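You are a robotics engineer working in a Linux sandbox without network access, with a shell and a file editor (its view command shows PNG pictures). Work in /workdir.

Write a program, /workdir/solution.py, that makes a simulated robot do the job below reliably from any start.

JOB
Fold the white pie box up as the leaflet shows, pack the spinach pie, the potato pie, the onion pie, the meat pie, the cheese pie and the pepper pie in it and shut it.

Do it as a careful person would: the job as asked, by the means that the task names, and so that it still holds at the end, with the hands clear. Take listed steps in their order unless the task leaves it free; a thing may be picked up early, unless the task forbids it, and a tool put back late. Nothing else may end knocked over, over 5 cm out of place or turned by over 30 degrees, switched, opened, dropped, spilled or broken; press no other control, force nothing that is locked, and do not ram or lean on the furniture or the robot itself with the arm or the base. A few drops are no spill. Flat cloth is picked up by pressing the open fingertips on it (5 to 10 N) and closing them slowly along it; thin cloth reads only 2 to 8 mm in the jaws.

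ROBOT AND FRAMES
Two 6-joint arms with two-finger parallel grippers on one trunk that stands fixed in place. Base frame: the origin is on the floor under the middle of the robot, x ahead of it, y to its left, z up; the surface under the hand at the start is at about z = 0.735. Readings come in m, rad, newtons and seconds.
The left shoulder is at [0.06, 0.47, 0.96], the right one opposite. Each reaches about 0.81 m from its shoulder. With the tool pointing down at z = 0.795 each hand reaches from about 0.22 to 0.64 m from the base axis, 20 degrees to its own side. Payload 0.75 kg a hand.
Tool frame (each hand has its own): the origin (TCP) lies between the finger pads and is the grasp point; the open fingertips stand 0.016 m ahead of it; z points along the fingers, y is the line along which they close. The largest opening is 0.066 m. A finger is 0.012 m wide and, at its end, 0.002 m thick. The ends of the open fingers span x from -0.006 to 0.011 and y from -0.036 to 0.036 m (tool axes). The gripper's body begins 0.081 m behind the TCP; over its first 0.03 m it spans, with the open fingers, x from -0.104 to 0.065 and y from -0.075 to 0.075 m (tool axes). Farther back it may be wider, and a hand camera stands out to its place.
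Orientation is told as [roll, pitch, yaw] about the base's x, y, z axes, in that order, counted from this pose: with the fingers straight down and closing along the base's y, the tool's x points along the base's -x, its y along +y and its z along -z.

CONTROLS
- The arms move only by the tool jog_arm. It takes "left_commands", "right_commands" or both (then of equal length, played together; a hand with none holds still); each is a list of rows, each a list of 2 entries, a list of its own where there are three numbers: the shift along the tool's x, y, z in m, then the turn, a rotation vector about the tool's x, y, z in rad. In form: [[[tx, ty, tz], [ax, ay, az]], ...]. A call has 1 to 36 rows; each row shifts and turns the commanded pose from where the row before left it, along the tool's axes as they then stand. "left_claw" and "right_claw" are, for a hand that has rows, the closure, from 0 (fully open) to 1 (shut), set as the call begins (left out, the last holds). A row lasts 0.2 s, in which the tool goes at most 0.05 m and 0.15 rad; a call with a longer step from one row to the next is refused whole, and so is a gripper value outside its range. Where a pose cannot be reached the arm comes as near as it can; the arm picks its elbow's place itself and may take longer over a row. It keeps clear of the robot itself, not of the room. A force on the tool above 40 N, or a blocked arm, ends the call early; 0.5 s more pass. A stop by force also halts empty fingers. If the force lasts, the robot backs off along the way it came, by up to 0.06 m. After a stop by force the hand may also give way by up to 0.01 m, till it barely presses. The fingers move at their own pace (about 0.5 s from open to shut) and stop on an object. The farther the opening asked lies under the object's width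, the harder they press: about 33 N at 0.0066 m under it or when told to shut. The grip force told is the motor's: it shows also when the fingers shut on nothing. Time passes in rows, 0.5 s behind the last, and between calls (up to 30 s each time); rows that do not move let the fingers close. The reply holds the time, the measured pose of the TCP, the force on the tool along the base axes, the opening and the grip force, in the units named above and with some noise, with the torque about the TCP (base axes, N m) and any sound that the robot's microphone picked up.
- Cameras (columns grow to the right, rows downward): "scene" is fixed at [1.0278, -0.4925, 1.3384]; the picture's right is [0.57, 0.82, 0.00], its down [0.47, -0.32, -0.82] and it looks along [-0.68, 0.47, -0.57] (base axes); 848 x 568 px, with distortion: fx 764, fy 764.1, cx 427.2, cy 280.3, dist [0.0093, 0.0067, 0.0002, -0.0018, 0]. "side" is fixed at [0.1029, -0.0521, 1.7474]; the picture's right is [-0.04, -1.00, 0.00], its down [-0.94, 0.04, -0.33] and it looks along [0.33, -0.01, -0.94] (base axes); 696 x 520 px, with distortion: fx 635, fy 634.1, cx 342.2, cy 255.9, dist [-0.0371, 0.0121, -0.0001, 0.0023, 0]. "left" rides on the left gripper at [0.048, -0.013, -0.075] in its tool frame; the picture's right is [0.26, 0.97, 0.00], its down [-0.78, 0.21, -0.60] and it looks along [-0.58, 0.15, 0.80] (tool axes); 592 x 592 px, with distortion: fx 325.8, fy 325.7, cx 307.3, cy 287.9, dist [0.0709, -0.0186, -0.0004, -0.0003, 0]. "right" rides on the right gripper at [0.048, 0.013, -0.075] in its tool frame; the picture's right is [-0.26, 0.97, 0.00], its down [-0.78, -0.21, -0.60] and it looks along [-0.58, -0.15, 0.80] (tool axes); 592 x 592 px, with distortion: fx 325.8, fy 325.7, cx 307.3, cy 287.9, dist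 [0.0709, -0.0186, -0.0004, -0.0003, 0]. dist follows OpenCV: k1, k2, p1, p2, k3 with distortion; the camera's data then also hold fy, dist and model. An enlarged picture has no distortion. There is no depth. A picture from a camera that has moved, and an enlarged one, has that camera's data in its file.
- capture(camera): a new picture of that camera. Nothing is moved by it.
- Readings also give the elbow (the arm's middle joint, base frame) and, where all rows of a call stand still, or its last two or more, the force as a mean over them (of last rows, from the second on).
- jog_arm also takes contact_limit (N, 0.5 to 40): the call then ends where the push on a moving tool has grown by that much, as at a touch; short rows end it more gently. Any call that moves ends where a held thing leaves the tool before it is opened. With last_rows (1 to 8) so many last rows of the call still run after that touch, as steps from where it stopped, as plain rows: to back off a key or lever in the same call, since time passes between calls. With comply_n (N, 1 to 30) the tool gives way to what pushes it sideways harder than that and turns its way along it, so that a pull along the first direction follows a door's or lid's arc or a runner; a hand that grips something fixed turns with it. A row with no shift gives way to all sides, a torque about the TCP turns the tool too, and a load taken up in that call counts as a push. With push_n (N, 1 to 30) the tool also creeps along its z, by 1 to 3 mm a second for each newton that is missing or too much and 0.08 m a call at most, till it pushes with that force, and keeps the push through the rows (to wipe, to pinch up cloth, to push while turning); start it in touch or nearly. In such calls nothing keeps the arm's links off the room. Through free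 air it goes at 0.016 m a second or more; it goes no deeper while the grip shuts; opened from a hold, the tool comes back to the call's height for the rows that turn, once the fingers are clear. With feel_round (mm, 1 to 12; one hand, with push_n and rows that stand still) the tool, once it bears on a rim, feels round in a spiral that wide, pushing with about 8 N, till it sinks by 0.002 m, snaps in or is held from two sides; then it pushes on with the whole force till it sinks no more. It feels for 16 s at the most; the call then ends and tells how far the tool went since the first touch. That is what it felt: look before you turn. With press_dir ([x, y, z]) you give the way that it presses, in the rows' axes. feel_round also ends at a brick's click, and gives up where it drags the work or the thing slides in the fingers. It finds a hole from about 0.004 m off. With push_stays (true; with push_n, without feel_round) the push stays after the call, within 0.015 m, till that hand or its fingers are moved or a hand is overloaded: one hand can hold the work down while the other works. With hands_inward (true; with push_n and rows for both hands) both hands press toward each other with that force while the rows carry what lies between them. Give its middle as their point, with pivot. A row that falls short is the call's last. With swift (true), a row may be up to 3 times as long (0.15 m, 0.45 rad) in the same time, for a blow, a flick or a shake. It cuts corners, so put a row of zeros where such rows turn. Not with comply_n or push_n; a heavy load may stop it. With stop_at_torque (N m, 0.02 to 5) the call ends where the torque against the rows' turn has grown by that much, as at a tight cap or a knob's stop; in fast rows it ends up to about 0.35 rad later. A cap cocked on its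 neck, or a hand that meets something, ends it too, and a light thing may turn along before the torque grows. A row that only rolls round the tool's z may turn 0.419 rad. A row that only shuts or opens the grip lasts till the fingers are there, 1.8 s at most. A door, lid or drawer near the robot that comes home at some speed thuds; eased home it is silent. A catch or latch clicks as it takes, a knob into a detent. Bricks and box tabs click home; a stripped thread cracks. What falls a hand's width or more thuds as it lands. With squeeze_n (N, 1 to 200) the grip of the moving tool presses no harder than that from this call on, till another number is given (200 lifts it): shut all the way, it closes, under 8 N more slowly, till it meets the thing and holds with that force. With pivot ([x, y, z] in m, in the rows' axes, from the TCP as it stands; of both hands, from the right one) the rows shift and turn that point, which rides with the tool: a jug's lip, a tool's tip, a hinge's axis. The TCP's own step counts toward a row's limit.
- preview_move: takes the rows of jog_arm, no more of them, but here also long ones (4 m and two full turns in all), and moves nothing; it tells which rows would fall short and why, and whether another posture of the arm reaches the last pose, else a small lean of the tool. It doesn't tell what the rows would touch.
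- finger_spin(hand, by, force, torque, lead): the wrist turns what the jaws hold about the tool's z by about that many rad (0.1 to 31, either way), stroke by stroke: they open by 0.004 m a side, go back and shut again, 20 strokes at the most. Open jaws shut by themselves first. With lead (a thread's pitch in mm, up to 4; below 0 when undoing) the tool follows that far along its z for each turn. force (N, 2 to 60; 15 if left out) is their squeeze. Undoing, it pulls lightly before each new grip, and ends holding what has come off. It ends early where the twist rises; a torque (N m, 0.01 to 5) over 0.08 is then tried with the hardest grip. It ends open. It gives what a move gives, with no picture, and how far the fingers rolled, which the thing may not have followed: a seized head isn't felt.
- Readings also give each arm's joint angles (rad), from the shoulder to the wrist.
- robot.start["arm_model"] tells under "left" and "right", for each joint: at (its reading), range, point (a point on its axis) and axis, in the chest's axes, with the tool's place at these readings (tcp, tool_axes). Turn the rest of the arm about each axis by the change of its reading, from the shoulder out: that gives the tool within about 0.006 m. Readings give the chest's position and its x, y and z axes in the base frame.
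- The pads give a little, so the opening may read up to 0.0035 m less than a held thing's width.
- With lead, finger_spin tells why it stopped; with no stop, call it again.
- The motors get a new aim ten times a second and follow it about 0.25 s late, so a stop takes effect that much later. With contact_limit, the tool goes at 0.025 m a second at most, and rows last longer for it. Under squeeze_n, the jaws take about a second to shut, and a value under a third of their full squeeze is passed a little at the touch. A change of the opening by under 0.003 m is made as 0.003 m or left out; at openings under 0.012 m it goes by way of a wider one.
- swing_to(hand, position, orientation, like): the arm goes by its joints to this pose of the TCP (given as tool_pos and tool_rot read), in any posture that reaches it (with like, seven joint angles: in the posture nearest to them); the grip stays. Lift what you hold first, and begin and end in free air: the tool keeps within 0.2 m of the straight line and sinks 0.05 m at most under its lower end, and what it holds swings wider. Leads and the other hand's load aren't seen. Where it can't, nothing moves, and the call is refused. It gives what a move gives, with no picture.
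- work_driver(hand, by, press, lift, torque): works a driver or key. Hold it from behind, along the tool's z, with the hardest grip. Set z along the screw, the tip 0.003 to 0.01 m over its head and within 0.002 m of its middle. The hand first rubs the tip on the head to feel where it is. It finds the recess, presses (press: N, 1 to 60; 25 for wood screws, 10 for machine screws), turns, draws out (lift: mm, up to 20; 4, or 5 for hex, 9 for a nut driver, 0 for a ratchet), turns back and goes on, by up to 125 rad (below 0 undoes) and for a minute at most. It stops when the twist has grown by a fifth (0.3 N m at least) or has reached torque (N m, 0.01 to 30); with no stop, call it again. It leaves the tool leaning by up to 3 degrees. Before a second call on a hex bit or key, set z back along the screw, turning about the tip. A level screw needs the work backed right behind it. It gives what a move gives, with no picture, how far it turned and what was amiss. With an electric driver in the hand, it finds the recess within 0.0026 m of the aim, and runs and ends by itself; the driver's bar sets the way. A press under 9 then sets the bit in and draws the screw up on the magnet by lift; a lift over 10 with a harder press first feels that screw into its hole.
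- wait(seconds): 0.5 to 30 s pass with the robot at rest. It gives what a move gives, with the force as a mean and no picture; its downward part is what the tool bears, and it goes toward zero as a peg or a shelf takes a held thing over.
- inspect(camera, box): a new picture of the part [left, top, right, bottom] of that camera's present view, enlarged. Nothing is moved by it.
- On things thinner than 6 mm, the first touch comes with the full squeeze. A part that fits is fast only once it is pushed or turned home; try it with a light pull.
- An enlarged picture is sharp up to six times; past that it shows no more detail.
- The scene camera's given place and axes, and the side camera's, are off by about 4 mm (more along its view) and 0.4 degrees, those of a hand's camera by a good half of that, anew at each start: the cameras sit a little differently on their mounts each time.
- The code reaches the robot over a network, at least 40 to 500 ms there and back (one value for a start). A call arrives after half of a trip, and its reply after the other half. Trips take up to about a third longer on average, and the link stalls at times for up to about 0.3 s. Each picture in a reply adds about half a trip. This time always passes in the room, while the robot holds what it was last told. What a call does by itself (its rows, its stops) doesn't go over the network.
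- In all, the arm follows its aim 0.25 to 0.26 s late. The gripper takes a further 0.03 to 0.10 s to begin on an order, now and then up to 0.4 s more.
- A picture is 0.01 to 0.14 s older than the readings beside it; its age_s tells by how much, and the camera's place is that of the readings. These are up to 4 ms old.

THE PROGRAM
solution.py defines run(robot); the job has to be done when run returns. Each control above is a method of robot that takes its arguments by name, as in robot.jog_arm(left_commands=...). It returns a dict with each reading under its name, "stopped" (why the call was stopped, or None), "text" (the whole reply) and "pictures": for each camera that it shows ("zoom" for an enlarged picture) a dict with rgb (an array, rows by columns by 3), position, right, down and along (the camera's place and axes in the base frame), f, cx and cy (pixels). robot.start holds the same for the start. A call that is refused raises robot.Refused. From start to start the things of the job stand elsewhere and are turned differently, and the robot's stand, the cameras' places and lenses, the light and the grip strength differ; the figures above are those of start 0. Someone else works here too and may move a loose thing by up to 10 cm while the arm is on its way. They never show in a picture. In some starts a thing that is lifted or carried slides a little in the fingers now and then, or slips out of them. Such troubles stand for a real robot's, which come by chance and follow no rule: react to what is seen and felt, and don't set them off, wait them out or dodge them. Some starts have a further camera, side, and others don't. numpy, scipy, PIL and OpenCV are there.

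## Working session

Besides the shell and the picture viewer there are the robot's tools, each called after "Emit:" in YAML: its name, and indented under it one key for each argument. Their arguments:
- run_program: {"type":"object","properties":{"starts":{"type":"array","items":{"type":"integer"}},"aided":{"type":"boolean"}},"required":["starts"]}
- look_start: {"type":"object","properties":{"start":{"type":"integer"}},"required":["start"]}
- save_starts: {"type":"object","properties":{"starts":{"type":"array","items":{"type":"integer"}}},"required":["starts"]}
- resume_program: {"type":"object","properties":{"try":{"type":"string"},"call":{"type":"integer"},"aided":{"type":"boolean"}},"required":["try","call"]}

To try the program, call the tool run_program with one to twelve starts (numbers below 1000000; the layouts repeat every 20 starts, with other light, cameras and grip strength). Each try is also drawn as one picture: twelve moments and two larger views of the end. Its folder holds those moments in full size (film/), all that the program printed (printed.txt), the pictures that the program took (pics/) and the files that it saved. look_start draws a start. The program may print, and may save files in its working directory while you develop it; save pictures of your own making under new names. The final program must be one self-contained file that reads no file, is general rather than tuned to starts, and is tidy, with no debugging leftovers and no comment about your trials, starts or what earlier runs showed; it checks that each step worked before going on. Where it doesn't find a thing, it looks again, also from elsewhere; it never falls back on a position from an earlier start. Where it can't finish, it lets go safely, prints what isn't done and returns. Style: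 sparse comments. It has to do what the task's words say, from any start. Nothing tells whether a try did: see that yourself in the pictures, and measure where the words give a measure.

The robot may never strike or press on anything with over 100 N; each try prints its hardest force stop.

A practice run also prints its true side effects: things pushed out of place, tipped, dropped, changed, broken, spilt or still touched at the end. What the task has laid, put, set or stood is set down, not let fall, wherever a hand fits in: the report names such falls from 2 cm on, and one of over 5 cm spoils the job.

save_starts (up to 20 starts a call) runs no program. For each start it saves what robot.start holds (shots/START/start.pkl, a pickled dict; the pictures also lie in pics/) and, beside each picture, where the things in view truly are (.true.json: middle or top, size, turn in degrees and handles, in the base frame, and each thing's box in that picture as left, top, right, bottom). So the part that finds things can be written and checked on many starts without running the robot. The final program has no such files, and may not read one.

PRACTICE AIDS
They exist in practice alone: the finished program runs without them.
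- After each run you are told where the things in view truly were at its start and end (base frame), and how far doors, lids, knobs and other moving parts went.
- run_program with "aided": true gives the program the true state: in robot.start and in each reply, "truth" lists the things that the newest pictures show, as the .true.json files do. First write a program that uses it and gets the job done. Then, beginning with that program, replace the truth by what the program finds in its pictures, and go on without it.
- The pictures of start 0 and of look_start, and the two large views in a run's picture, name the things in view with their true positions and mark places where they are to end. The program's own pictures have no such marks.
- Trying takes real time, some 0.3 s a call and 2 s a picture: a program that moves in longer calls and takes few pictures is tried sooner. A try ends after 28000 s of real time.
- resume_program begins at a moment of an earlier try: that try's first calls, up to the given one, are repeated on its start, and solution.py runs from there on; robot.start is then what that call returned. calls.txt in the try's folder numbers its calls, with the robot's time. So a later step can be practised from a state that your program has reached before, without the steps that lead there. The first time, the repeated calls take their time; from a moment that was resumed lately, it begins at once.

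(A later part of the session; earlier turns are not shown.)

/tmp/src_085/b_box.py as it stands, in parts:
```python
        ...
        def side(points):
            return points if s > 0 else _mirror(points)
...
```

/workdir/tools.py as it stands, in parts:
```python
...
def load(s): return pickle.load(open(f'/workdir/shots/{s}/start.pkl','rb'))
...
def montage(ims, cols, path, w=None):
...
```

Emit:
run_program:
  starts: [46,67,48,49,50,51,52,56]
  aided: true

```text
start 46: the program ran to its end; ended at 1074 s after 611 calls; force stops 0; side effects: none; picture: runs/086_start46/film.png
truly, at the start (base frame, m): white pie box middle [0.432, 0.098, 0.736], turned 1.0 degrees; spinach pie middle [0.329, -0.208, 0.75], turned -93.0 degrees; white pie box inside top [0.432, 0.099, 0.738], turned 1.0 degrees; potato pie middle [0.409, -0.205, 0.75], turned -84.0 degrees; onion pie middle [0.489, -0.201, 0.75], turned -75.0 degrees; meat pie middle [0.336, -0.288, 0.75], turned -93.0 degrees; cheese pie middle [0.416, -0.284, 0.75], turned -84.0 degrees; pepper pie middle [0.496, -0.28, 0.75], turned -75.0 degrees; pierced wind cover middle [0.382, -0.405, 0.77], turned -90.0 degrees; bowl grommet middle [0.287, -0.4, 0.755], turned -90.0 degrees; baking tray middle [0.414, -0.244, 0.739], turned -87.0 degrees; brass shaft sleeve middle [0.282, -0.48, 0.775], turned -90.0 degrees; clay pipe bowl middle [0.362, -0.505, 0.772], turned -90.0 degrees; white pie box left side middle [0.319, 0.096, 0.736], turned to 0.0 degrees (shut 90.0, open 0.0); white pie box left front ear middle [0.321, -0.024, 0.736], turned to 0.0 degrees (shut 90.0, open 0.0); white pie box front wall middle [0.434, -0.021, 0.736], turned to -0.0 degrees (shut 90.0, open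 0.0)
truly, at the end (base frame, m): white pie box middle [0.391, -0.011, 0.736], turned -1.0 degrees; spinach pie middle [0.354, 0.042, 0.749], turned -93.0 degrees; white pie box inside top [0.391, -0.009, 0.738], turned -1.0 degrees; potato pie middle [0.426, 0.046, 0.749], turned -91.0 degrees; onion pie middle [0.348, -0.015, 0.749], turned -29.0 degrees; meat pie middle [0.429, -0.009, 0.749], turned -92.0 degrees; cheese pie middle [0.427, -0.066, 0.749], turned -90.0 degrees; pepper pie middle [0.356, -0.068, 0.749], turned -90.0 degrees; pierced wind cover middle [0.382, -0.405, 0.77], turned -90.0 degrees; bowl grommet middle [0.287, -0.4, 0.755], turned -90.0 degrees; brass shaft sleeve middle [0.282, -0.48, 0.775], turned -90.0 degrees; baking tray middle [0.414, -0.244, 0.739], turned -87.0 degrees; clay pipe bowl middle [0.362, -0.505, 0.772], turned -90.0 degrees; white pie box wall top middle [0.39, -0.104, 0.78], turned to 79.6 degrees (shut 90.0, open 0.0); white pie box left front ear middle [0.325, -0.103, 0.758], turned to 89.5 degrees (shut 90.0, open 0.0); white pie box front wall middle [0.39, -0.107, 0.758], turned to 89.4 degrees (shut 90.0, open 0.0)
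truly, parts that move: white pie box left side turns from 90 (shut) to 0 (open) degrees: 0 at the start, 0 to 140.6 on the way, 89.5 at the end; white pie box left front ear turns from 90 (shut) to 0 (open) degrees: 0 at the start, -9.5 to 148.7 on the way, 89.5 at the end; white pie box front wall turns from 90 (shut) to 0 (open) degrees: -0 at the start, -0.5 to 91.5 on the way, 89.4 at the end; white pie box left back ear turns from 90 (shut) to 0 (open) degrees: 0 at the start, -1.5 to 161.5 on the way, 91 at the end; white pie box back wall turns from 90 (shut) to 0 (open) degrees: -0 at the start, -2.8 to 90.7 on the way, 87.1 at the end; white pie box left lid wing turns from 90 (shut) to 0 (open) degrees: 0 at the start, 0 to 168.1 on the way, 95.2 at the end; white pie box lid turns from 90 (shut) to 0 (open) degrees: 0 at the start, -3.1 to 94.8 on the way, 93.8 at the end; white pie box right back ear turns from 90 (shut) to 0 (open) degrees: 0 at the start, -1.3 to 164.5 on the way, 92.6 at the end
DONE

start 67: the program ran to its end; ended at 2844 s after 1723 calls; force stops 0; side effects: none; picture: runs/086_start67/film.png
truly, at the start (base frame, m): white pie box middle [0.439, 0.042, 0.736], turned 3.0 degrees; spinach pie middle [0.48, -0.206, 0.75], turned -96.0 degrees; white pie box inside top [0.439, 0.043, 0.738], turned 3.0 degrees; potato pie middle [0.56, -0.206, 0.75], turned -87.0 degrees; onion pie middle [0.64, -0.207, 0.75], turned -78.0 degrees; meat pie middle [0.484, -0.286, 0.75], turned -96.0 degrees; cheese pie middle [0.564, -0.286, 0.75], turned -87.0 degrees; pepper pie middle [0.644, -0.286, 0.75], turned -78.0 degrees; bowl grommet middle [0.387, -0.4, 0.755], turned -90.0 degrees; pierced wind cover middle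 [0.482, -0.405, 0.77], turned -90.0 degrees; white pie box left side middle [0.326, 0.035, 0.736], turned to 0.0 degrees (shut 90.0, open 0.0); brass shaft sleeve middle [0.382, -0.48, 0.775], turned -90.0 degrees; baking tray middle [0.564, -0.246, 0.739], turned -90.0 degrees; white pie box inner wall middle [0.448, -0.126, 0.736], turned to 0.0 degrees (shut 90.0, open 0.0); clay pipe bowl middle [0.462, -0.505, 0.772], turned -90.0 degrees; white pie box wall top middle [0.447, -0.101, 0.736], turned to 0.0 degrees (shut 90.0, open 0.0)
truly, at the end (base frame, m): white pie box middle [0.393, -0.007, 0.736], turned -2.0 degrees; spinach pie middle [0.36, 0.048, 0.749], turned -93.0 degrees; white pie box inside top [0.393, -0.006, 0.738], turned -2.0 degrees; potato pie middle [0.431, 0.048, 0.749], turned -88.0 degrees; onion pie middle [0.64, -0.207, 0.75], turned -78.0 degrees; meat pie middle [0.484, -0.286, 0.75], turned -96.0 degrees; cheese pie middle [0.564, -0.286, 0.75], turned -87.0 degrees; pepper pie middle [0.644, -0.286, 0.75], turned -78.0 degrees; white pie box lid flap middle [0.402, 0.262, 0.891], turned to 70.8 degrees (shut 90.0, open 0.0); white pie box left lid wing middle [0.313, 0.19, 0.834], turned to 93.1 degrees (shut 90.0, open 0.0); bowl grommet middle [0.387, -0.4, 0.755], turned -90.0 degrees; white pie box lid middle [0.4, 0.195, 0.819], turned to -0.6 degrees (shut 90.0, open 0.0); brass shaft sleeve middle [0.382, -0.48, 0.775], turned -90.0 degrees; pierced wind cover middle [0.482, -0.405, 0.77], turned -90.0 degrees; white pie box right lid wing middle [0.484, 0.185, 0.834], turned to 97.4 degrees (shut 90.0, open 0.0); clay pipe bowl middle [0.462, -0.505, 0.772], turned -90.0 degrees
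truly, parts that move: white pie box left side turns from 90 (shut) to 0 (open) degrees: 0 at the start, 0 to 140.9 on the way, 91 at the end; white pie box inner wall turns from 90 (shut) to 0 (open) degrees: 0 at the start, 0 to 109.8 on the way, 97.3 at the end; white pie box wall top turns from 90 (shut) to 0 (open) degrees: 0 at the start, 0 to 97.4 on the way, 81.7 at the end; white pie box left front ear turns from 90 (shut) to 0 (open) degrees: -0 at the start, -10.2 to 152.2 on the way, 89.6 at the end; white pie box left back ear turns from 90 (shut) to 0 (open) degrees: 0 at the start, -0.6 to 163 on the way, 94.8 at the end; white pie box front wall turns from 90 (shut) to 0 (open) degrees: -0 at the start, -0 to 91.2 on the way, 89.4 at the end; white pie box back wall turns from 90 (shut) to 0 (open) degrees: -0 at the start, -3.7 to 90.8 on the way, 38.2 at the end; white pie box lid turns from 90 (shut) to 0 (open) degrees: 0 at the start, -3.1 to 9.5 on the way, -0.6 at the end
STOP 7 a pie could not be packed

start 48: the program ran to its end; ended at 991 s after 609 calls; force stops 0; side effects: none; picture: runs/086_start48/film.png
truly, at the start (base frame, m): white pie box middle [0.461, 0.099, 0.736], turned -17.0 degrees; spinach pie middle [0.37, -0.204, 0.75], turned -95.0 degrees; white pie box inside top [0.461, 0.101, 0.738], turned -17.0 degrees; potato pie middle [0.45, -0.204, 0.75], turned -86.0 degrees; onion pie middle [0.53, -0.204, 0.75], turned -77.0 degrees; meat pie middle [0.374, -0.285, 0.75], turned -95.0 degrees; cheese pie middle [0.454, -0.284, 0.75], turned -86.0 degrees; pepper pie middle [0.534, -0.283, 0.75], turned -77.0 degrees; white pie box left front ear middle [0.318, 0.016, 0.736], turned to 0.0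 degrees (shut 90.0, open 0.0); white pie box front wall middle [0.427, -0.014, 0.736], turned to -0.0 degrees (shut 90.0, open 0.0); white pie box left side middle [0.352, 0.132, 0.736], turned to 0.0 degrees (shut 90.0, open 0.0); white pie box wall top middle [0.419, -0.038, 0.736], turned to 0.0 degrees (shut 90.0, open 0.0); white pie box inner wall middle [0.412, -0.061, 0.736], turned to 0.0 degrees (shut 90.0, open 0.0); pierced wind cover middle [0.482, -0.405, 0.77], turned -90.0 degrees; bowl grommet middle [0.387, -0.4, 0.755], turned -90.0 degrees; brass shaft sleeve middle [0.382, -0.48, 0.775], turned -90.0 degrees
truly, at the end (base frame, m): white pie box middle [0.388, 0.001, 0.736], turned 1.0 degrees; spinach pie middle [0.356, 0.058, 0.749], turned -91.0 degrees; white pie box inside top [0.388, 0.003, 0.738], turned 1.0 degrees; potato pie middle [0.426, 0.056, 0.749], turned -88.0 degrees; onion pie middle [0.349, -0.007, 0.749], turned -32.0 degrees; meat pie middle [0.425, -0.003, 0.749], turned -90.0 degrees; cheese pie middle [0.427, -0.054, 0.749], turned -88.0 degrees; pepper pie middle [0.355, -0.058, 0.749], turned -91.0 degrees; bowl grommet middle [0.387, -0.4, 0.755], turned -90.0 degrees; brass shaft sleeve middle [0.382, -0.48, 0.775], turned -90.0 degrees; pierced wind cover middle [0.482, -0.405, 0.77], turned -90.0 degrees; baking tray middle [0.453, -0.244, 0.739], turned -89.0 degrees; clay pipe bowl middle [0.462, -0.505, 0.772], turned -90.0 degrees; white pie box wall top middle [0.389, -0.093, 0.78], turned to 80.0 degrees (shut 90.0, open 0.0); white pie box left front ear middle [0.325, -0.093, 0.758], turned to 89.5 degrees (shut 90.0, open 0.0); white pie box front wall middle [0.389, -0.096, 0.758], turned to 89.4 degrees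 (shut 90.0, open 0.0)
truly, parts that move: white pie box left front ear turns from 90 (shut) to 0 (open) degrees: 0 at the start, -7 to 144.7 on the way, 89.5 at the end; white pie box front wall turns from 90 (shut) to 0 (open) degrees: -0 at the start, -0 to 91.5 on the way, 89.4 at the end; white pie box left side turns from 90 (shut) to 0 (open) degrees: 0 at the start, 0 to 139.4 on the way, 89.5 at the end; white pie box wall top turns from 90 (shut) to 0 (open) degrees: 0 at the start, 0 to 81.7 on the way, 80 at the end; white pie box inner wall turns from 90 (shut) to 0 (open) degrees: 0 at the start, 0 to 112.1 on the way, 98.9 at the end; white pie box left back ear turns from 90 (shut) to 0 (open) degrees: 0 at the start, -0.6 to 159 on the way, 90.5 at the end; white pie box back wall turns from 90 (shut) to 0 (open) degrees: -0 at the start, -2.9 to 90.7 on the way, 87.1 at the end; white pie box left lid wing turns from 90 (shut) to 0 (open) degrees: 0 at the start, 0 to 172 on the way, 96.6 at the end
DONE

start 49: the program ran to its end; ended at 1058 s after 582 calls; force stops 0; side effects: none; picture: runs/086_start49/film.png
truly, at the start (base frame, m): white pie box middle [0.405, 0.06, 0.736], turned 19.0 degrees; spinach pie middle [0.469, -0.222, 0.75], turned -107.0 degrees; white pie box inside top [0.404, 0.062, 0.738], turned 19.0 degrees; potato pie middle [0.547, -0.238, 0.75], turned -98.0 degrees; onion pie middle [0.626, -0.253, 0.75], turned -89.0 degrees; meat pie middle [0.457, -0.302, 0.75], turned -107.0 degrees; cheese pie middle [0.535, -0.317, 0.75], turned -98.0 degrees; pepper pie middle [0.614, -0.332, 0.75], turned -89.0 degrees; white pie box left side middle [0.297, 0.023, 0.736], turned to 0.0 degrees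 (shut 90.0, open 0.0); pierced wind cover middle [0.432, -0.455, 0.77], turned -90.0 degrees; bowl grommet middle [0.337, -0.45, 0.755], turned -90.0 degrees; white pie box left front ear middle [0.336, -0.09, 0.736], turned to 0.0 degrees (shut 90.0, open 0.0); white pie box front wall middle [0.443, -0.052, 0.736], turned to -0.0 degrees (shut 90.0, open 0.0); baking tray middle [0.543, -0.278, 0.739], turned -101.0 degrees; white pie box left back ear middle [0.26, 0.135, 0.736], turned to 0.0 degrees (shut 90.0, open 0.0); white pie box back wall middle [0.366, 0.172, 0.736], turned to -0.0 degrees (shut 90.0, open 0.0)
truly, at the end (base frame, m): white pie box middle [0.386, -0.008, 0.736], turned -1.0 degrees; spinach pie middle [0.352, 0.047, 0.749], turned -93.0 degrees; white pie box inside top [0.386, -0.006, 0.738], turned -1.0 degrees; potato pie middle [0.416, 0.044, 0.749], turned -34.0 degrees; onion pie middle [0.345, -0.01, 0.749], turned -29.0 degrees; meat pie middle [0.421, -0.011, 0.749], turned -92.0 degrees; cheese pie middle [0.42, -0.064, 0.749], turned -89.0 degrees; pepper pie middle [0.35, -0.065, 0.749], turned -90.0 degrees; bowl grommet middle [0.337, -0.45, 0.755], turned -90.0 degrees; pierced wind cover middle [0.432, -0.455, 0.77], turned -90.0 degrees; brass shaft sleeve middle [0.332, -0.53, 0.775], turned -90.0 degrees; white pie box wall top middle [0.385, -0.102, 0.78], turned to 82.1 degrees (shut 90.0, open 0.0); white pie box left front ear middle [0.32, -0.101, 0.758], turned to 89.5 degrees (shut 90.0, open 0.0); white pie box front wall middle [0.385, -0.105, 0.758], turned to 89.4 degrees (shut 90.0, open 0.0); clay pipe bowl middle [0.412, -0.555, 0.772], turned -90.0 degrees; white pie box inner wall middle [0.385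, -0.098, 0.759], turned to 96.9 degrees (shut 90.0, open 0.0)
truly, parts that move: white pie box left side turns from 90 (shut) to 0 (open) degrees: 0 at the start, 0 to 140.9 on the way, 89.6 at the end; white pie box left front ear turns from 90 (shut) to 0 (open) degrees: 0 at the start, -10.3 to 149.3 on the way, 89.5 at the end; white pie box front wall turns from 90 (shut) to 0 (open) degrees: -0 at the start, -0.7 to 91.2 on the way, 89.4 at the end; white pie box left back ear turns from 90 (shut) to 0 (open) degrees: 0 at the start, -0.6 to 160 on the way, 93.1 at the end; white pie box back wall turns from 90 (shut) to 0 (open) degrees: -0 at the start, -3 to 90.7 on the way, 38.4 at the end; white pie box right back ear turns from 90 (shut) to 0 (open) degrees: 0 at the start, -0.8 to 167.9 on the way, 95.3 at the end; white pie box lid turns from 90 (shut) to 0 (open) degrees: 0 at the start, -3.4 to 93.5 on the way, 93.5 at the end; white pie box right side turns from 90 (shut) to 0 (open) degrees: 0 at the start, 0 to 140.7 on the way, 88.7 at the end
DONE

start 50: the program ran to its end; ended at 1233 s after 642 calls; force stops 5, the hardest at 40 N; side effects: none; picture: runs/086_start50/film.png
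truly, at the start (base frame, m): white pie box middle [0.447, 0.036, 0.736], turned 16.0 degrees; spinach pie middle [0.331, -0.232, 0.75], turned -100.0 degrees; white pie box inside top [0.447, 0.038, 0.738], turned 16.0 degrees; potato pie middle [0.411, -0.239, 0.75], turned -91.0 degrees; onion pie middle [0.491, -0.245, 0.75], turned -82.0 degrees; meat pie middle [0.329, -0.312, 0.75], turned -100.0 degrees; cheese pie middle [0.408, -0.319, 0.75], turned -91.0 degrees; pepper pie middle [0.488, -0.325, 0.75], turned -82.0 degrees; bowl grommet middle [0.337, -0.45, 0.755], turned -90.0 degrees; baking tray middle [0.411, -0.279, 0.739], turned -94.0 degrees; pierced wind cover middle [0.432, -0.455, 0.77], turned -90.0 degrees; brass shaft sleeve middle [0.332, -0.53, 0.775], turned -90.0 degrees; white pie box left side middle [0.339, 0.004, 0.736], turned to 0.0 degrees (shut 90.0, open 0.0); white pie box left front ear middle [0.373, -0.111, 0.736], turned to -0.0 degrees (shut 90.0, open 0.0); clay pipe bowl middle [0.412, -0.555, 0.772], turned -90.0 degrees; white pie box left back ear middle [0.306, 0.117, 0.736], turned to 0.0 degrees (shut 90.0, open 0.0)
truly, at the end (base frame, m): white pie box middle [0.379, -0.009, 0.736], turned -2.0 degrees; spinach pie middle [0.344, 0.046, 0.749], turned -90.0 degrees; white pie box inside top [0.379, -0.008, 0.738], turned -2.0 degrees; potato pie middle [0.416, 0.047, 0.749], turned -93.0 degrees; onion pie middle [0.343, -0.01, 0.749], turned -94.0 degrees; meat pie middle [0.413, -0.011, 0.749], turned -91.0 degrees; cheese pie middle [0.411, -0.066, 0.749], turned -93.0 degrees; pepper pie middle [0.34, -0.064, 0.749], turned -93.0 degrees; bowl grommet middle [0.337, -0.45, 0.755], turned -90.0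 degrees; baking tray middle [0.411, -0.279, 0.739], turned -94.0 degrees; pierced wind cover middle [0.432, -0.455, 0.77], turned -90.0 degrees; brass shaft sleeve middle [0.332, -0.53, 0.775], turned -90.0 degrees; white pie box wall top middle [0.376, -0.103, 0.78], turned to 82.1 degrees (shut 90.0, open 0.0); white pie box left front ear middle [0.312, -0.101, 0.758], turned to 89.5 degrees (shut 90.0, open 0.0); clay pipe bowl middle [0.412, -0.555, 0.772], turned -90.0 degrees; white pie box front wall middle [0.376, -0.106, 0.758], turned to 89.4 degrees (shut 90.0, open 0.0)
truly, parts that move: white pie box left side turns from 90 (shut) to 0 (open) degrees: 0 at the start, 0 to 140.2 on the way, 90 at the end; white pie box left front ear turns from 90 (shut) to 0 (open) degrees: -0 at the start, -8.7 to 147.5 on the way, 89.5 at the end; white pie box left back ear turns from 90 (shut) to 0 (open) degrees: 0 at the start, -0.9 to 159.6 on the way, 91.1 at the end; white pie box back wall turns from 90 (shut) to 0 (open) degrees: -0 at the start, -3.1 to 90.7 on the way, 87.1 at the end; white pie box lid flap turns from 90 (shut) to 0 (open) degrees: 0 at the start, -3.7 to 126.3 on the way, 85.5 at the end; white pie box lid turns from 90 (shut) to 0 (open) degrees: 0 at the start, -3.5 to 94.8 on the way, 94.1 at the end; white pie box left lid wing turns from 90 (shut) to 0 (open) degrees: 0 at the start, 0 to 171.8 on the way, 98.5 at the end; white pie box right lid wing turns from 90 (shut) to 0 (open) degrees: 0 at the start, 0 to 172 on the way, 99.2 at the end
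DONE

start 51: the program ran to its end; ended at 973 s after 632 calls; force stops 0; side effects: none; picture: runs/086_start51/film.png
truly, at the start (base frame, m): white pie box middle [0.386, 0.034, 0.736], turned -20.0 degrees; spinach pie middle [0.457, -0.249, 0.75], turned -94.0 degrees; white pie box inside top [0.386, 0.036, 0.738], turned -20.0 degrees; potato pie middle [0.537, -0.247, 0.75], turned -85.0 degrees; onion pie middle [0.617, -0.245, 0.75], turned -76.0 degrees; meat pie middle [0.463, -0.329, 0.75], turned -94.0 degrees; cheese pie middle [0.543, -0.327, 0.75], turned -85.0 degrees; pepper pie middle [0.623, -0.324, 0.75], turned -76.0 degrees; pierced wind cover middle [0.382, -0.455, 0.77], turned -90.0 degrees; clay pipe bowl middle [0.362, -0.555, 0.772], turned -90.0 degrees; bowl grommet middle [0.287, -0.45, 0.755], turned -90.0 degrees; brass shaft sleeve middle [0.282, -0.53, 0.775], turned -90.0 degrees; ash plate middle [0.492, -0.535, 0.751], turned -90.0 degrees; baking tray middle [0.542, -0.287, 0.739], turned -88.0 degrees; white pie box left side middle [0.279, 0.072, 0.736], turned to 0.0 degrees (shut 90.0, open 0.0); white pie box left front ear middle [0.239, -0.041, 0.736], turned to -0.0 degrees (shut 90.0, open 0.0)
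truly, at the end (base frame, m): white pie box middle [0.396, -0.011, 0.736], turned -1.0 degrees; spinach pie middle [0.36, 0.043, 0.749], turned -91.0 degrees; white pie box inside top [0.396, -0.01, 0.738], turned -1.0 degrees; potato pie middle [0.431, 0.044, 0.749], turned -85.0 degrees; onion pie middle [0.353, -0.015, 0.749], turned -28.0 degrees; meat pie middle [0.429, -0.012, 0.749], turned -94.0 degrees; cheese pie middle [0.427, -0.067, 0.749], turned -92.0 degrees; pepper pie middle [0.358, -0.07, 0.749], turned -1.0 degrees; pierced wind cover middle [0.382, -0.455, 0.77], turned -90.0 degrees; bowl grommet middle [0.287, -0.45, 0.755], turned -90.0 degrees; brass shaft sleeve middle [0.282, -0.53, 0.775], turned -90.0 degrees; clay pipe bowl middle [0.362, -0.555, 0.772], turned -90.0 degrees; white pie box wall top middle [0.394, -0.105, 0.78], turned to 83.3 degrees (shut 90.0, open 0.0); white pie box left front ear middle [0.331, -0.104, 0.757], turned to 89.6 degrees (shut 90.0, open 0.0); white pie box front wall middle [0.394, -0.108, 0.758], turned to 89.4 degrees (shut 90.0, open 0.0); baking tray middle [0.542, -0.287, 0.739], turned -88.0 degrees
truly, parts that move: white pie box left side turns from 90 (shut) to 0 (open) degrees: 0 at the start, 0 to 140.7 on the way, 91.4 at the end; white pie box left front ear turns from 90 (shut) to 0 (open) degrees: -0 at the start, -9.7 to 150.1 on the way, 89.6 at the end; white pie box inner wall turns from 90 (shut) to 0 (open) degrees: 0 at the start, 0 to 109.4 on the way, 95.7 at the end; white pie box left back ear turns from 90 (shut) to 0 (open) degrees: 0 at the start, -0.6 to 160.9 on the way, 93.2 at the end; white pie box back wall turns from 90 (shut) to 0 (open) degrees: -0 at the start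, -2.7 to 90.7 on the way, 38.2 at the end; white pie box front wall turns from 90 (shut) to 0 (open) degrees: -0 at the start, -1.3 to 91.1 on the way, 89.4 at the end; white pie box wall top turns from 90 (shut) to 0 (open) degrees: 0 at the start, 0 to 98.4 on the way, 83.3 at the end; white pie box right side turns from 90 (shut) to 0 (open) degrees: 0 at the start, 0 to 140.1 on the way, 88.7 at the end
DONE

start 52: the program ran to its end; ended at 981 s after 590 calls; force stops 0; side effects: none; picture: runs/086_start52/film.png
truly, at the start (base frame, m): white pie box middle [0.427, 0.042, 0.736], turned -21.0 degrees; spinach pie middle [0.407, -0.245, 0.75], turned -100.0 degrees; white pie box inside top [0.428, 0.044, 0.738], turned -21.0 degrees; potato pie middle [0.486, -0.251, 0.75], turned -91.0 degrees; onion pie middle [0.566, -0.257, 0.75], turned -82.0 degrees; meat pie middle [0.405, -0.326, 0.75], turned -100.0 degrees; cheese pie middle [0.485, -0.331, 0.75], turned -91.0 degrees; pepper pie middle [0.564, -0.336, 0.75], turned -82.0 degrees; white pie box left side middle [0.322, 0.082, 0.736], turned to 0.0 degrees (shut 90.0, open 0.0); white pie box left front ear middle [0.279, -0.03, 0.736], turned to 0.0 degrees (shut 90.0, open 0.0); white pie box front wall middle [0.385, -0.068, 0.736], turned to -0.0 degrees (shut 90.0, open 0.0); white pie box wall top middle [0.377, -0.092, 0.736], turned to 0.0 degrees (shut 90.0, open 0.0); white pie box inner wall middle [0.368, -0.114, 0.736], turned to 0.0 degrees (shut 90.0, open 0.0); pierced wind cover middle [0.432, -0.455, 0.77], turned -90.0 degrees; white pie box left back ear middle [0.364, 0.192, 0.736], turned to 0.0 degrees (shut 90.0, open 0.0); white pie box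 back wall middle [0.469, 0.153, 0.736], turned to -0.0 degrees (shut 90.0, open 0.0)
truly, at the end (base frame, m): white pie box middle [0.394, -0.008, 0.736], turned 0.0 degrees; spinach pie middle [0.354, 0.042, 0.749], turned -28.0 degrees; white pie box inside top [0.394, -0.006, 0.738], turned 0.0 degrees; potato pie middle [0.431, 0.049, 0.749], turned -90.0 degrees; onion pie middle [0.355, -0.013, 0.749], turned -30.0 degrees; meat pie middle [0.429, -0.01, 0.749], turned -89.0 degrees; cheese pie middle [0.43, -0.06, 0.749], turned -90.0 degrees; pepper pie middle [0.358, -0.066, 0.749], turned -1.0 degrees; bowl grommet middle [0.337, -0.45, 0.755], turned -90.0 degrees; pierced wind cover middle [0.432, -0.455, 0.77], turned -90.0 degrees; brass shaft sleeve middle [0.332, -0.53, 0.775], turned -90.0 degrees; baking tray middle [0.487, -0.291, 0.739], turned -94.0 degrees; white pie box wall top middle [0.394, -0.102, 0.78], turned to 81.8 degrees (shut 90.0, open 0.0); clay pipe bowl middle [0.412, -0.555, 0.772], turned -90.0 degrees; white pie box left front ear middle [0.33, -0.101, 0.757], turned to 89.6 degrees (shut 90.0, open 0.0); white pie box front wall middle [0.394, -0.105, 0.758], turned to 89.4 degrees (shut 90.0, open 0.0)
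truly, parts that move: white pie box left side turns from 90 (shut) to 0 (open) degrees: 0 at the start, 0 to 140.6 on the way, 91.7 at the end; white pie box left front ear turns from 90 (shut) to 0 (open) degrees: 0 at the start, -9.5 to 147.9 on the way, 89.6 at the end; white pie box front wall turns from 90 (shut) to 0 (open) degrees: -0 at the start, -2.9 to 91.1 on the way, 89.4 at the end; white pie box wall top turns from 90 (shut) to 0 (open) degrees: 0 at the start, 0 to 98.1 on the way, 81.8 at the end; white pie box inner wall turns from 90 (shut) to 0 (open) degrees: 0 at the start, 0 to 110 on the way, 97.2 at the end; white pie box left back ear turns from 90 (shut) to 0 (open) degrees: 0 at the start, -0.6 to 160.3 on the way, 93.4 at the end; white pie box back wall turns from 90 (shut) to 0 (open) degrees: -0 at the start, -3.4 to 90.7 on the way, 38.5 at the end; white pie box right side turns from 90 (shut) to 0 (open) degrees: 0 at the start, 0 to 140.2 on the way, 88.7 at the end
DONE

start 56: the program ran to its end; ended at 1207 s after 583 calls; force stops 0; side effects: none; picture: runs/086_start56/film.png
truly, at the start (base frame, m): white pie box middle [0.497, 0.028, 0.736], turned -12.0 degrees; spinach pie middle [0.359, -0.248, 0.75], turned -96.0 degrees; white pie box inside top [0.498, 0.03, 0.738], turned -12.0 degrees; potato pie middle [0.439, -0.25, 0.75], turned -87.0 degrees; onion pie middle [0.519, -0.251, 0.75], turned -78.0 degrees; meat pie middle [0.361, -0.329, 0.75], turned -96.0 degrees; cheese pie middle [0.441, -0.329, 0.75], turned -87.0 degrees; pepper pie middle [0.521, -0.33, 0.75], turned -78.0 degrees; white pie box left front ear middle [0.361, -0.066, 0.736], turned to 0.0 degrees (shut 90.0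, open 0.0); white pie box left side middle [0.387, 0.052, 0.736], turned to 0.0 degrees (shut 90.0, open 0.0); pierced wind cover middle [0.432, -0.455, 0.77], turned -90.0 degrees; white pie box left back ear middle [0.412, 0.167, 0.736], turned to 0.0 degrees (shut 90.0, open 0.0); white pie box front wall middle [0.472, -0.088, 0.736], turned to -0.0 degrees (shut 90.0, open 0.0); white pie box wall top middle [0.467, -0.112, 0.736], turned to 0.0 degrees (shut 90.0, open 0.0); bowl grommet middle [0.337, -0.45, 0.755], turned -90.0 degrees; baking tray middle [0.442, -0.289, 0.739], turned -90.0 degrees
truly, at the end (base frame, m): white pie box middle [0.388, -0.009, 0.736], turned -1.0 degrees; spinach pie middle [0.354, 0.045, 0.749], turned -92.0 degrees; white pie box inside top [0.388, -0.007, 0.738], turned -1.0 degrees; potato pie middle [0.425, 0.046, 0.749], turned -89.0 degrees; onion pie middle [0.347, -0.017, 0.749], turned -29.0 degrees; meat pie middle [0.424, -0.01, 0.749], turned -91.0 degrees; cheese pie middle [0.423, -0.064, 0.749], turned -89.0 degrees; pepper pie middle [0.353, -0.066, 0.749], turned -90.0 degrees; bowl grommet middle [0.337, -0.45, 0.755], turned -90.0 degrees; baking tray middle [0.442, -0.289, 0.739], turned -90.0 degrees; pierced wind cover middle [0.432, -0.455, 0.77], turned -90.0 degrees; brass shaft sleeve middle [0.332, -0.53, 0.775], turned -90.0 degrees; white pie box wall top middle [0.386, -0.102, 0.78], turned to 81.2 degrees (shut 90.0, open 0.0); white pie box left front ear middle [0.322, -0.101, 0.758], turned to 89.5 degrees (shut 90.0, open 0.0); clay pipe bowl middle [0.412, -0.555, 0.772], turned -90.0 degrees; white pie box front wall middle [0.386, -0.105, 0.758], turned to 89.4 degrees (shut 90.0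, open 0.0)
truly, parts that move: white pie box left front ear turns from 90 (shut) to 0 (open) degrees: 0 at the start, -9.8 to 149.1 on the way, 89.5 at the end; white pie box left side turns from 90 (shut) to 0 (open) degrees: 0 at the start, 0 to 140.7 on the way, 89.5 at the end; white pie box left back ear turns from 90 (shut) to 0 (open) degrees: 0 at the start, -1.5 to 162.4 on the way, 95 at the end; white pie box front wall turns from 90 (shut) to 0 (open) degrees: -0 at the start, -2.4 to 91.4 on the way, 89.4 at the end; white pie box wall top turns from 90 (shut) to 0 (open) degrees: 0 at the start, 0 to 91.6 on the way, 81.2 at the end; white pie box back wall turns from 90 (shut) to 0 (open) degrees: -0 at the start, -4.5 to 90.8 on the way, 39.2 at the end; white pie box left lid wing turns from 90 (shut) to 0 (open) degrees: 0 at the start, 0 to 168.7 on the way, 97.1 at the end; white pie box inner wall turns from 90 (shut) to 0 (open) degrees: 0 at the start, 0 to 110.6 on the way, 97.7 at the end
DONE
```

```bash
cd /workdir
python3 sm.py 086 | cut -c1-190 | awk '{c[$0]++; if(c[$0]<=2) print}' | grep -v "lid 82\|STATE" | head -90
```

```text
== 086_start46 ['CHECKPOINT 9 610 t 1070']
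  off [ 4. -3.  0.] share [0.86  0.889 0.945] grips [43, 43, 40, 38, 37, 37] left 7 x= right 7 x cal 1.110
   TROUBLE the lid does not stay down
   pinch ['0.0084 top=70 inner=110'] push ['8'] flat []
   @ 580 off | front=89 wing-=95 lid=91 top=80 inner=99 lip=88 wing+=99
   @ 605 off | wing-=95 lid=94 top=80 inner=99 lip=86 wing+=99
== 086_start48 ['CHECKPOINT 9 608 t 987']
  off [ 3. -5. -1.] share [0.79  0.869 0.94 ] grips [43, 43, 44, 38, 39, 40] left 7 x= right 6 x cal 0.828
   TROUBLE the lid does not stay down
   pinch ['0.0085 top=70 inner=110'] push ['8', '15'] flat []
   @ 578 off | front=89 top=80 inner=99 wing-=97 lid=91 wing+=98 lip=88
   @ 603 off | top=80 inner=99 wing-=97 lid=95 wing+=98 lip=85
== 086_start49 ['CHECKPOINT 9 581 t 1053']
  off [ 0. -6.  0.] share [0.89 0.9  0.94] grips [44, 41, 40, 39, 39, 39] left 7 x= right 7 x cal 0.840
   look 581 r 1205 0.91 CHG x=0 y=-1 yaw=0 side+=4 side-=4 ERR x=-1 y=-6 yaw=-1 top=-8 inner=4
   pinch ['0.0081 top=70 inner=110'] push ['8'] flat []
   @ 576 off | front=89 lid=94 wing-=94 wing+=99 top=82 inner=97 lip=86
== 086_start50 ['CHECKPOINT 9 641 t 1227']
  off [10.  0.  0.] share [0.87 0.91 0.93] grips [44, 43, 43, 39, 40, 40] left 7 x= right 7 x cal 0.823
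   STOPPED stopped in row 6 (left hand): the force on the tool passed its limit at 40 N (the readings are from after the stop); the commanded pose is now the measured one
   TROUBLE a hand ran into something
   STOPPED stopped in row 4 (left hand): the force on the tool passed its limit at 40 N (the readings are from after the stop); the commanded pose is now the measured one
   STOPPED stopped in row 5 (left hand): the force on the tool passed its limit at 40 N (the readings are from after the stop); the commanded pose is now the measured one
   TROUBLE a hand ran into something
   STOPPED stopped in row 5 (left hand): the force on the tool passed its limit at 40 N (the readings are from after the stop); the commanded pose is now the measured one
   pinch ['0.0083 top=71 inner=109'] push ['8'] flat []
   @ 611 off | lip=88 lid=91 wing-=98 wing+=99 front=89 top=82 inner=97
   @ 636 off | lip=86 lid=94 wing-=98 wing+=99 top=82 inner=97
== 086_start51 ['CHECKPOINT 9 631 t 969']
  off [-6. -2.  0.] share [0.9  0.94 0.96] grips [42, 42, 42, 40, 39, 37] left 7 x= right 7 x cal 0.812
   STOPPED stopped in row 5 (right hand): the held thing left the tool; the commanded pose is now the measured one
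   TROUBLE the card slipped out of the right hand
   TROUBLE a pie has moved
   look 468 r 1753 0.94 CHG x=-0 y=1 yaw=-0 ERR x=-6 y=-1 yaw=-0 top=-8 inner=4
   look 478 r 1790 0.95 CHG x=1 y=-1 yaw=0 ERR x=-6 y=-2 yaw=-0 top=-8 inner=4
   look 504 r 1638 0.96 CHG x=-1 y=1 yaw=-0 ERR x=-6 y=-2 yaw=-0 top=-8 inner=4
   look 514 r 1785 0.95 CHG x=-0 y=-1 yaw=-0 ERR x=-6 y=-2 yaw=-0 top=-8 inner=4
   look 531 r 1609 0.96 CHG x=-0 y=1 yaw=-0 ERR x=-7 y=-2 yaw=-0 top=-9 inner=4
   look 541 r 1793 0.96 CHG x=1 y=-1 yaw=-0 ERR x=-6 y=-2 yaw=-0 top=-9 inner=4
   look 559 r 1612 0.96 CHG x=-1 y=1 yaw=-0 ERR x=-6 y=-2 yaw=-0 top=-9 inner=4
   look 569 r 1788 0.95 CHG x=1 y=-1 yaw=0 ERR x=-6 y=-2 yaw=-0 top=-9 inner=4
   look 587 r 1646 0.95 CHG x=-0 y=1 yaw=-0 ERR x=-7 y=-2 yaw=-0 top=-10 inner=4
   look 597 r 1784 0.96 CHG x=0 y=-1 yaw=-0 ERR x=-6 y=-2 yaw=-0 top=-10 inner=4
   look 603 r 1679 0.96 CHG x=-1 y=1 yaw=-0 ERR x=-7 y=-2 yaw=-0 top=-10 inner=4
   look 631 r 1099 0.93 CHG x=2 y=-2 yaw=-0 lid=4 ERR x=-6 y=-2 yaw=-0 top=-12 inner=5
   pinch ['0.0084 inner=109 top=71'] push ['8'] flat []
   @ 626 off | inner=96 front=89 top=83 wing-=96 lid=94 lip=86 wing+=97
== 086_start52 ['CHECKPOINT 9 589 t 976']
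  off [-4.  2.  1.] share [0.81  0.82  0.895] grips [40, 42, 42, 38, 39, 39] left 7 x= right 6 x cal 0.813
   pinch ['0.0082 top=71 inner=109'] push ['8', '15'] flat []
   @ 584 off | front=89 top=82 inner=97 wing-=94 lid=94 lip=86 wing+=97
== 086_start56 ['CHECKPOINT 9 582 t 1200']
  off [ 1. -1.  0.] share [0.84  0.876 0.92 ] grips [41, 42, 42, 38, 38, 39] left 7 x= right 6 x cal 0.905
   pinch ['0.0081 top=70 inner=111'] push ['8', '15'] flat []
   @ 577 off | front=89 top=81 wing-=97 inner=98 lid=92 lip=87 wing+=100
== 086_start67 ['CHECKPOINT 7 381 t 661']
  off [-2. -3.  0.] share [0.85 0.9  0.91] grips [39, 40] left 7 x= right 7 x cal 1.296
   TROUBLE a pie has moved
   look 593 r 1406 0.92 CHG x=0 y=-0 yaw=-0 ERR x=-2 y=-3 yaw=0 top=-8
   look 613 r 1419 0.92 CHG x=-0 y=0 yaw=0 ERR x=-2 y=-3 yaw=0 top=-8
   look 633 r 1413 0.92 CHG x=-0 y=0 yaw=0 ERR x=-2 y=-3 yaw=0 top=-8
   look 653 r 1413 0.92 CHG x=0 y=-0 yaw=0 ERR x=-2 y=-3 yaw=0 top=-8
   look 673 r 1413 0.92 CHG x=0 y=-0 yaw=-0 ERR x=-2 y=-3 yaw=0 top=-9
   look 693 r 1419 0.92 CHG x=-0 y=0 yaw=0 ERR x=-2 y=-3 yaw=0 top=-9
   look 713 r 1415 0.91 CHG x=-0 y=-0 yaw=-0 ERR x=-2 y=-3 yaw=0 top=-9
   TROUBLE a pie could not be packed
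   look 743 l 1473 0.85 CHG x=0 y=1 yaw=0 ERR x=-2 y=-2 yaw=-0 top=-9
   look 748 r 1371 0.91 CHG x=-0 y=-1 yaw=0 ERR x=-2 y=-3 yaw=0 top=-10
   look 766 r 1378 0.91 CHG x=0 y=0 yaw=-0 ERR x=-2 y=-3 yaw=0 top=-10
   look 786 r 1379 0.91 CHG x=-0 y=0 yaw=0 ERR x=-2 y=-3 yaw=0 top=-10
   look 806 r 1376 0.91 CHG x=0 y=-0 yaw=-0 ERR x=-2 y=-3 yaw=0 top=-11
   look 826 r 1375 0.91 CHG x=0 y=-0 yaw=0 ERR x=-2 y=-3 yaw=0 top=-11
   look 846 r 1375 0.92 CHG x=-0 y=0 yaw=0 ERR x=-2 y=-3 yaw=0 top=-11
   look 866 r 1388 0.91 CHG x=0 y=-0 yaw=-0 ERR x=-2 y=-3 yaw=0 top=-12
   look 886 r 1382 0.91 CHG x=-0 y=-0 yaw=0 ERR x=-2 y=-3 yaw=0 top=-12
   look 906 r 1381 0.91 CHG x=-0 y=0 yaw=-0 ERR x=-2 y=-3 yaw=0 top=-12
   look 926 r 1381 0.91 CHG x=-0 y=0 yaw=0 ERR x=-2 y=-3 yaw=0 top=-13
   look 946 r 1380 0.91 CHG x=0 y=-0 yaw=-0 ERR x=-2 y=-3 yaw=0 top=-13
   look 966 r 1385 0.91 CHG x=0 y=0 yaw=-0 ERR x=-2 y=-3 yaw=0 top=-13
   look 986 r 1381 0.91 CHG x=0 y=-0 yaw=0 ERR x=-2 y=-3 yaw=0 top=-14
   look 1006 r 1386 0.91 CHG x=0 y=-0 yaw=0 ERR x=-2 y=-3 yaw=0 top=-14
   look 1026 r 1390 0.92 CHG x=-0 y=0 yaw=-0 ERR x=-2 y=-3 yaw=0 top=-15
   look 1046 r 1390 0.91 CHG x=0 y=0 yaw=0 ERR x=-2 y=-3 yaw=0 top=-15
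   TROUBLE a pie could not be packed
   look 1071 l 1483 0.85 CHG x=-0 y=1 yaw=-0 ERR x=-2 y=-2 yaw=-0 top=-15
   look 1076 r 1381 0.91 CHG x=0 y=-1 yaw=-0 ERR x=-2 y=-3 yaw=0 top=-16
   look 1094 r 1388 0.91 CHG x=-0 y=-0 yaw=0 ERR x=-2 y=-3 yaw=0 top=-16
   look 1114 r 1389 0.91 CHG x=0 y=0 yaw=-0 ERR x=-2 y=-3 yaw=0 top=-17
   look 1134 r 1396 0.91 CHG x=0 y=-0 yaw=0 ERR x=-2 y=-3 yaw=0 top=-17
   look 1154 r 1391 0.91 CHG x=-1 y=-0 yaw=0 ERR x=-2 y=-3 yaw=0 top=-17
```

```bash
cd /workdir && grep -n "pies.*close\|TROUBLE" runs/086_start67/log.txt | sed -n 5,12p | cut -c1-120; echo; grep -B6 -A14 -m1 STOPPED runs/086_start50/log.txt | cut -c1-130; echo ...; grep -B4 -A7 -m1 STOPPED runs/086_start51/log.txt | cut -c1-150;  grep -B3 -m1 "has moved" runs/086_start51/log.txt | cut -c1-200
```

```text
104:pies 467 close 25 8 mea(0.43 476,-399 e-8,-113)
105:TROUBLE a pie has moved
109:pies 487 close 30 8 mea(0.42 476,-399 e-8,-113)
110:TROUBLE a pie has moved
114:pies 507 close 25 8 mea(0.43 476,-399 e-8,-113)
115:TROUBLE a pie has moved
119:pies 527 close 25 8 mea(0.42 476,-399 e-8,-113)
120:TROUBLE a pie has moved

STAGE 0 measuring the flat box
STOPPED stopped in row 6 (left hand): the force on the tool passed its limit at 40 N (the readings are from after the stop); the c
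TROUBLE a hand ran into something
STOPPED stopped in row 4 (left hand): the force on the tool passed its limit at 40 N (the readings are from after the stop); the c
STOPPED stopped in row 5 (left hand): the force on the tool passed its limit at 40 N (the readings are from after the stop); the c
TROUBLE a hand ran into something
STOPPED stopped in row 5 (left hand): the force on the tool passed its limit at 40 N (the readings are from after the stop); the c
STOPPED stopped in row 5 (left hand): the force on the tool passed its limit at 40 N (the readings are from after the stop); the c
TROUBLE a hand ran into something
left 7 x=452 y=26 yaw=16
right 7 x=457 y=37 yaw=17
cal 0.8232296426915849 [[-13.96   0.14   5.13  24.86 -64.52 -33.08  -0.11   2.92  -0.94   4.87  -3.66   1.38  -0.15   0.19   0.05 
 [-16.79   6.23 -15.14  77.8  -43.86  16.82   0.11  -2.92   1.98   4.2    0.74  -1.38  -0.01  -0.28  -0.03   0.36  -1.08   0.05]]
scene 621 0.88
side 420 0.98
STATE x=457 y=37 yaw=17
...
CHECKPOINT 5 226 t 388
STAGE 5 folding the flaps of the lid
look 231 r 1336 0.95 CHG x=0 y=1 yaw=0 ERR x=-6 y=-1 yaw=-0
take ('side', -1) 0.002
STOPPED stopped in row 5 (right hand): the held thing left the tool; the commanded pose is now the measured one
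TROUBLE the card slipped out of the right hand
look 247 l 1524 0.97 CHG x=1 y=-4 yaw=3 ERR x=-6 y=-2 yaw=-0
look 251 l 1492 0.97 CHG x=0 y=0 yaw=0 ERR x=-6 y=-1 yaw=-0 top=-4
look 257 r 1347 0.95 CHG x=-0 y=0 yaw=0 ERR x=-6 y=-1 yaw=-0 top=-4
take ('side', -1) 0.002
look 265 l 1315 0.95 CHG x=-2 y=-3 yaw=-0 ERR x=-8 y=-2 yaw=-0 top=-4
take ('wing', -1) 0.002
pies 430 in box spi(0.82 -33,53 e-3,-2)
pies 432 loose mea(0.82 456,-330 e-7,-1) pot(0.78 534,-249 e-3,-2) che(0.76 537,-327 e-6,-0) pep(0.73 617,-325 e-6,-1) oni(0.73 613,-247 e-4,-2)
pies 435 close 90 26 spi(0.34 541,-260 e-11,14 IS potato)
TROUBLE a pie has moved
```

```bash
cd /workdir && head -24 runs/086_start50/calls.txt | cut -c1-60 | tr '\n' ';'; ls runs/086_start50/pics | head -12 | tr '\n' ' '; python3 - <<'EOF'
import pickle,numpy as np,glob
from tools import *
np.set_printoptions(precision=2,suppress=True)
T=pickle.load(open('/workdir/shots/10/start.pkl','rb'))
for s in range(20):
    T=load(s); print(s,*[np.array(T[k]) for k in('left_tool_pos','left_tool_rot','right_tool_pos','right_tool_rot')],np.array(T['left_joint angles'])[[0,1,3,5,6]])
d='runs/086_start50/pics/'
fs=sorted(glob.glob(d+'*scene.png'))[:4]
ims=[Image.open(f) for f in fs]+[Image.open(f) for f in sorted(glob.glob(d+'*side.png'))[:2]]
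montage(ims,3,'pics/m0.png',w=520); print(fs)
EOF
grep "^pies 46[0-9]" runs/086_start67/log.txt | cut -c1-260
```

```text
1 0.3 s capture;2 0.8 s capture;3 3.5 s jog_arm;4 5.6 s jog_arm;5 7.1 s jog_arm;6 8.6 s jog_arm;7 10.2 s jog_arm;8 11.6 s jog_arm;9 11.9 s capture;10 12.5 s capture;11 14.0 s jog_arm;12 15.8 s jog_arm;13 17.3 s jog_arm;14 18.9 s jog_arm;15 20.6 s jog_arm;16 21.9 s jog_arm;17 22.3 s capture;18 22.9 s capture;19 24.4 s jog_arm;20 26.2 s jog_arm;21 27.7 s jog_arm;22 29.2 s jog_arm;23 35.4 s jog_arm;24 36.7 s jog_arm;000_left.json 000_left.png 000_right.json 000_right.png 000_scene.json 000_scene.png 000_side.json 000_side.png 001_scene.json 001_scene.png 002_side.json 002_side.png 0 [0.35 0.01 1.01] [ 0.01  0.   -0.  ] [ 0.4  -0.41  0.98] [-0.    0.01  0.  ] [1.   0.92 0.26 1.97 1.  ]
1 [ 0.35 -0.01  0.98] [ 0.01  0.01 -0.  ] [ 0.37 -0.46  1.03] [0.   0.01 0.  ] [1.02 0.92 0.37 1.87 1.02]
2 [ 0.29 -0.01  0.99] [ 0.01  0.01 -0.  ] [ 0.35 -0.29  1.06] [-0.01  0.01  0.  ] [1.13 0.72 0.69 1.75 1.13]
3 [0.35 0.03 0.99] [ 0.01  0.01 -0.  ] [ 0.41 -0.36  1.03] [-0.    0.01  0.  ] [0.99 0.69 0.75 1.71 0.98]
4 [0.29 0.04 1.05] [ 0.01  0.01 -0.  ] [ 0.35 -0.37  0.98] [-0.    0.01  0.  ] [1.09 0.5  0.87 1.78 1.08]
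5 [ 0.29 -0.05  0.94] [ 0.01  0.01 -0.  ] [ 0.39 -0.44  1.05] [0.   0.01 0.  ] [1.16 0.87 0.61 1.69 1.16]
6 [0.35 0.02 0.99] [ 0.01  0.01 -0.  ] [ 0.42 -0.43  1.01] [-0.    0.01  0.  ] [0.99 0.73 0.69 1.74 0.99]
7 [0.35 0.03 0.97] [ 0.01  0.01 -0.  ] [ 0.41 -0.31  1.01] [-0.01  0.01  0.  ] [0.98 0.66 0.87 1.63 0.98]
8 [0.35 0.06 1.01] [0.01 0.01 0.  ] [ 0.36 -0.3   1.06] [-0.01  0.01  0.  ] [0.96 0.56 0.9  1.69 0.96]
9 [0.35 0.02 0.97] [ 0.01  0.01 -0.  ] [ 0.41 -0.44  1.02] [0.   0.01 0.  ] [0.99 0.71 0.79 1.66 0.99]
10 [ 0.29 -0.    1.05] [0.01 0.01 0.  ] [ 0.32 -0.34  1.04] [-0.01  0.01  0.  ] [1.12 0.74 0.47 1.94 1.11]
11 [0.35 0.03 0.98] [ 0.01  0.01 -0.  ] [ 0.41 -0.33  1.02] [-0.    0.01  0.  ] [0.99 0.68 0.82 1.66 0.98]
12 [0.35 0.02 1.01] [ 0.01  0.01 -0.  ] [ 0.36 -0.39  1.  ] [0.   0.01 0.  ] [0.99 0.78 0.52 1.86 0.99]
13 [0.29 0.03 1.06] [0.01 0.01 0.  ] [ 0.42 -0.33  1.  ] [-0.    0.01  0.  ] [1.09 0.57 0.72 1.87 1.09]
14 [0.35 0.04 1.01] [ 0.01  0.01 -0.  ] [ 0.35 -0.34  1.02] [-0.    0.01  0.  ] [0.98 0.65 0.76 1.75 0.97]
15 [0.35 0.03 0.99] [ 0.01  0.01 -0.  ] [ 0.33 -0.29  1.02] [-0.01  0.01  0.  ] [0.98 0.68 0.78 1.7  0.98]
16 [0.35 0.02 1.  ] [ 0.01  0.01 -0.  ] [ 0.32 -0.34  1.04] [-0.01  0.01  0.  ] [0.99 0.75 0.6  1.81 0.99]
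17 [0.35 0.03 1.02] [0.01 0.01 0.  ] [ 0.35 -0.39  1.02] [0.   0.01 0.  ] [0.99 0.71 0.63 1.81 0.98]
18 [0.35 0.02 0.98] [ 0.01  0.01 -0.  ] [ 0.35 -0.42  1.03] [-0.    0.01  0.  ] [0.99 0.71 0.76 1.69 0.99]
19 [0.35 0.03 1.02] [ 0.01  0.01 -0.  ] [ 0.41 -0.33  1.07] [-0.    0.01  0.  ] [0.98 0.71 0.61 1.83 0.98]
['runs/086_start50/pics/000_scene.png', 'runs/086_start50/pics/001_scene.png', 'runs/086_start50/pics/011_scene.png', 'runs/086_start50/pics/020_scene.png']
pies 464 loose pot(0.71 468,-408 e-16,-122 IS meat) mea(0.70 481,-289 e-3,-3) oni(0.65 642,-289 e-2,-3 IS pepper) che(0.63 562,-289 e-2,-3) oni(0.56 640,-209 e0,-2)
pies 467 close 25 8 mea(0.43 476,-399 e-8,-113)
```

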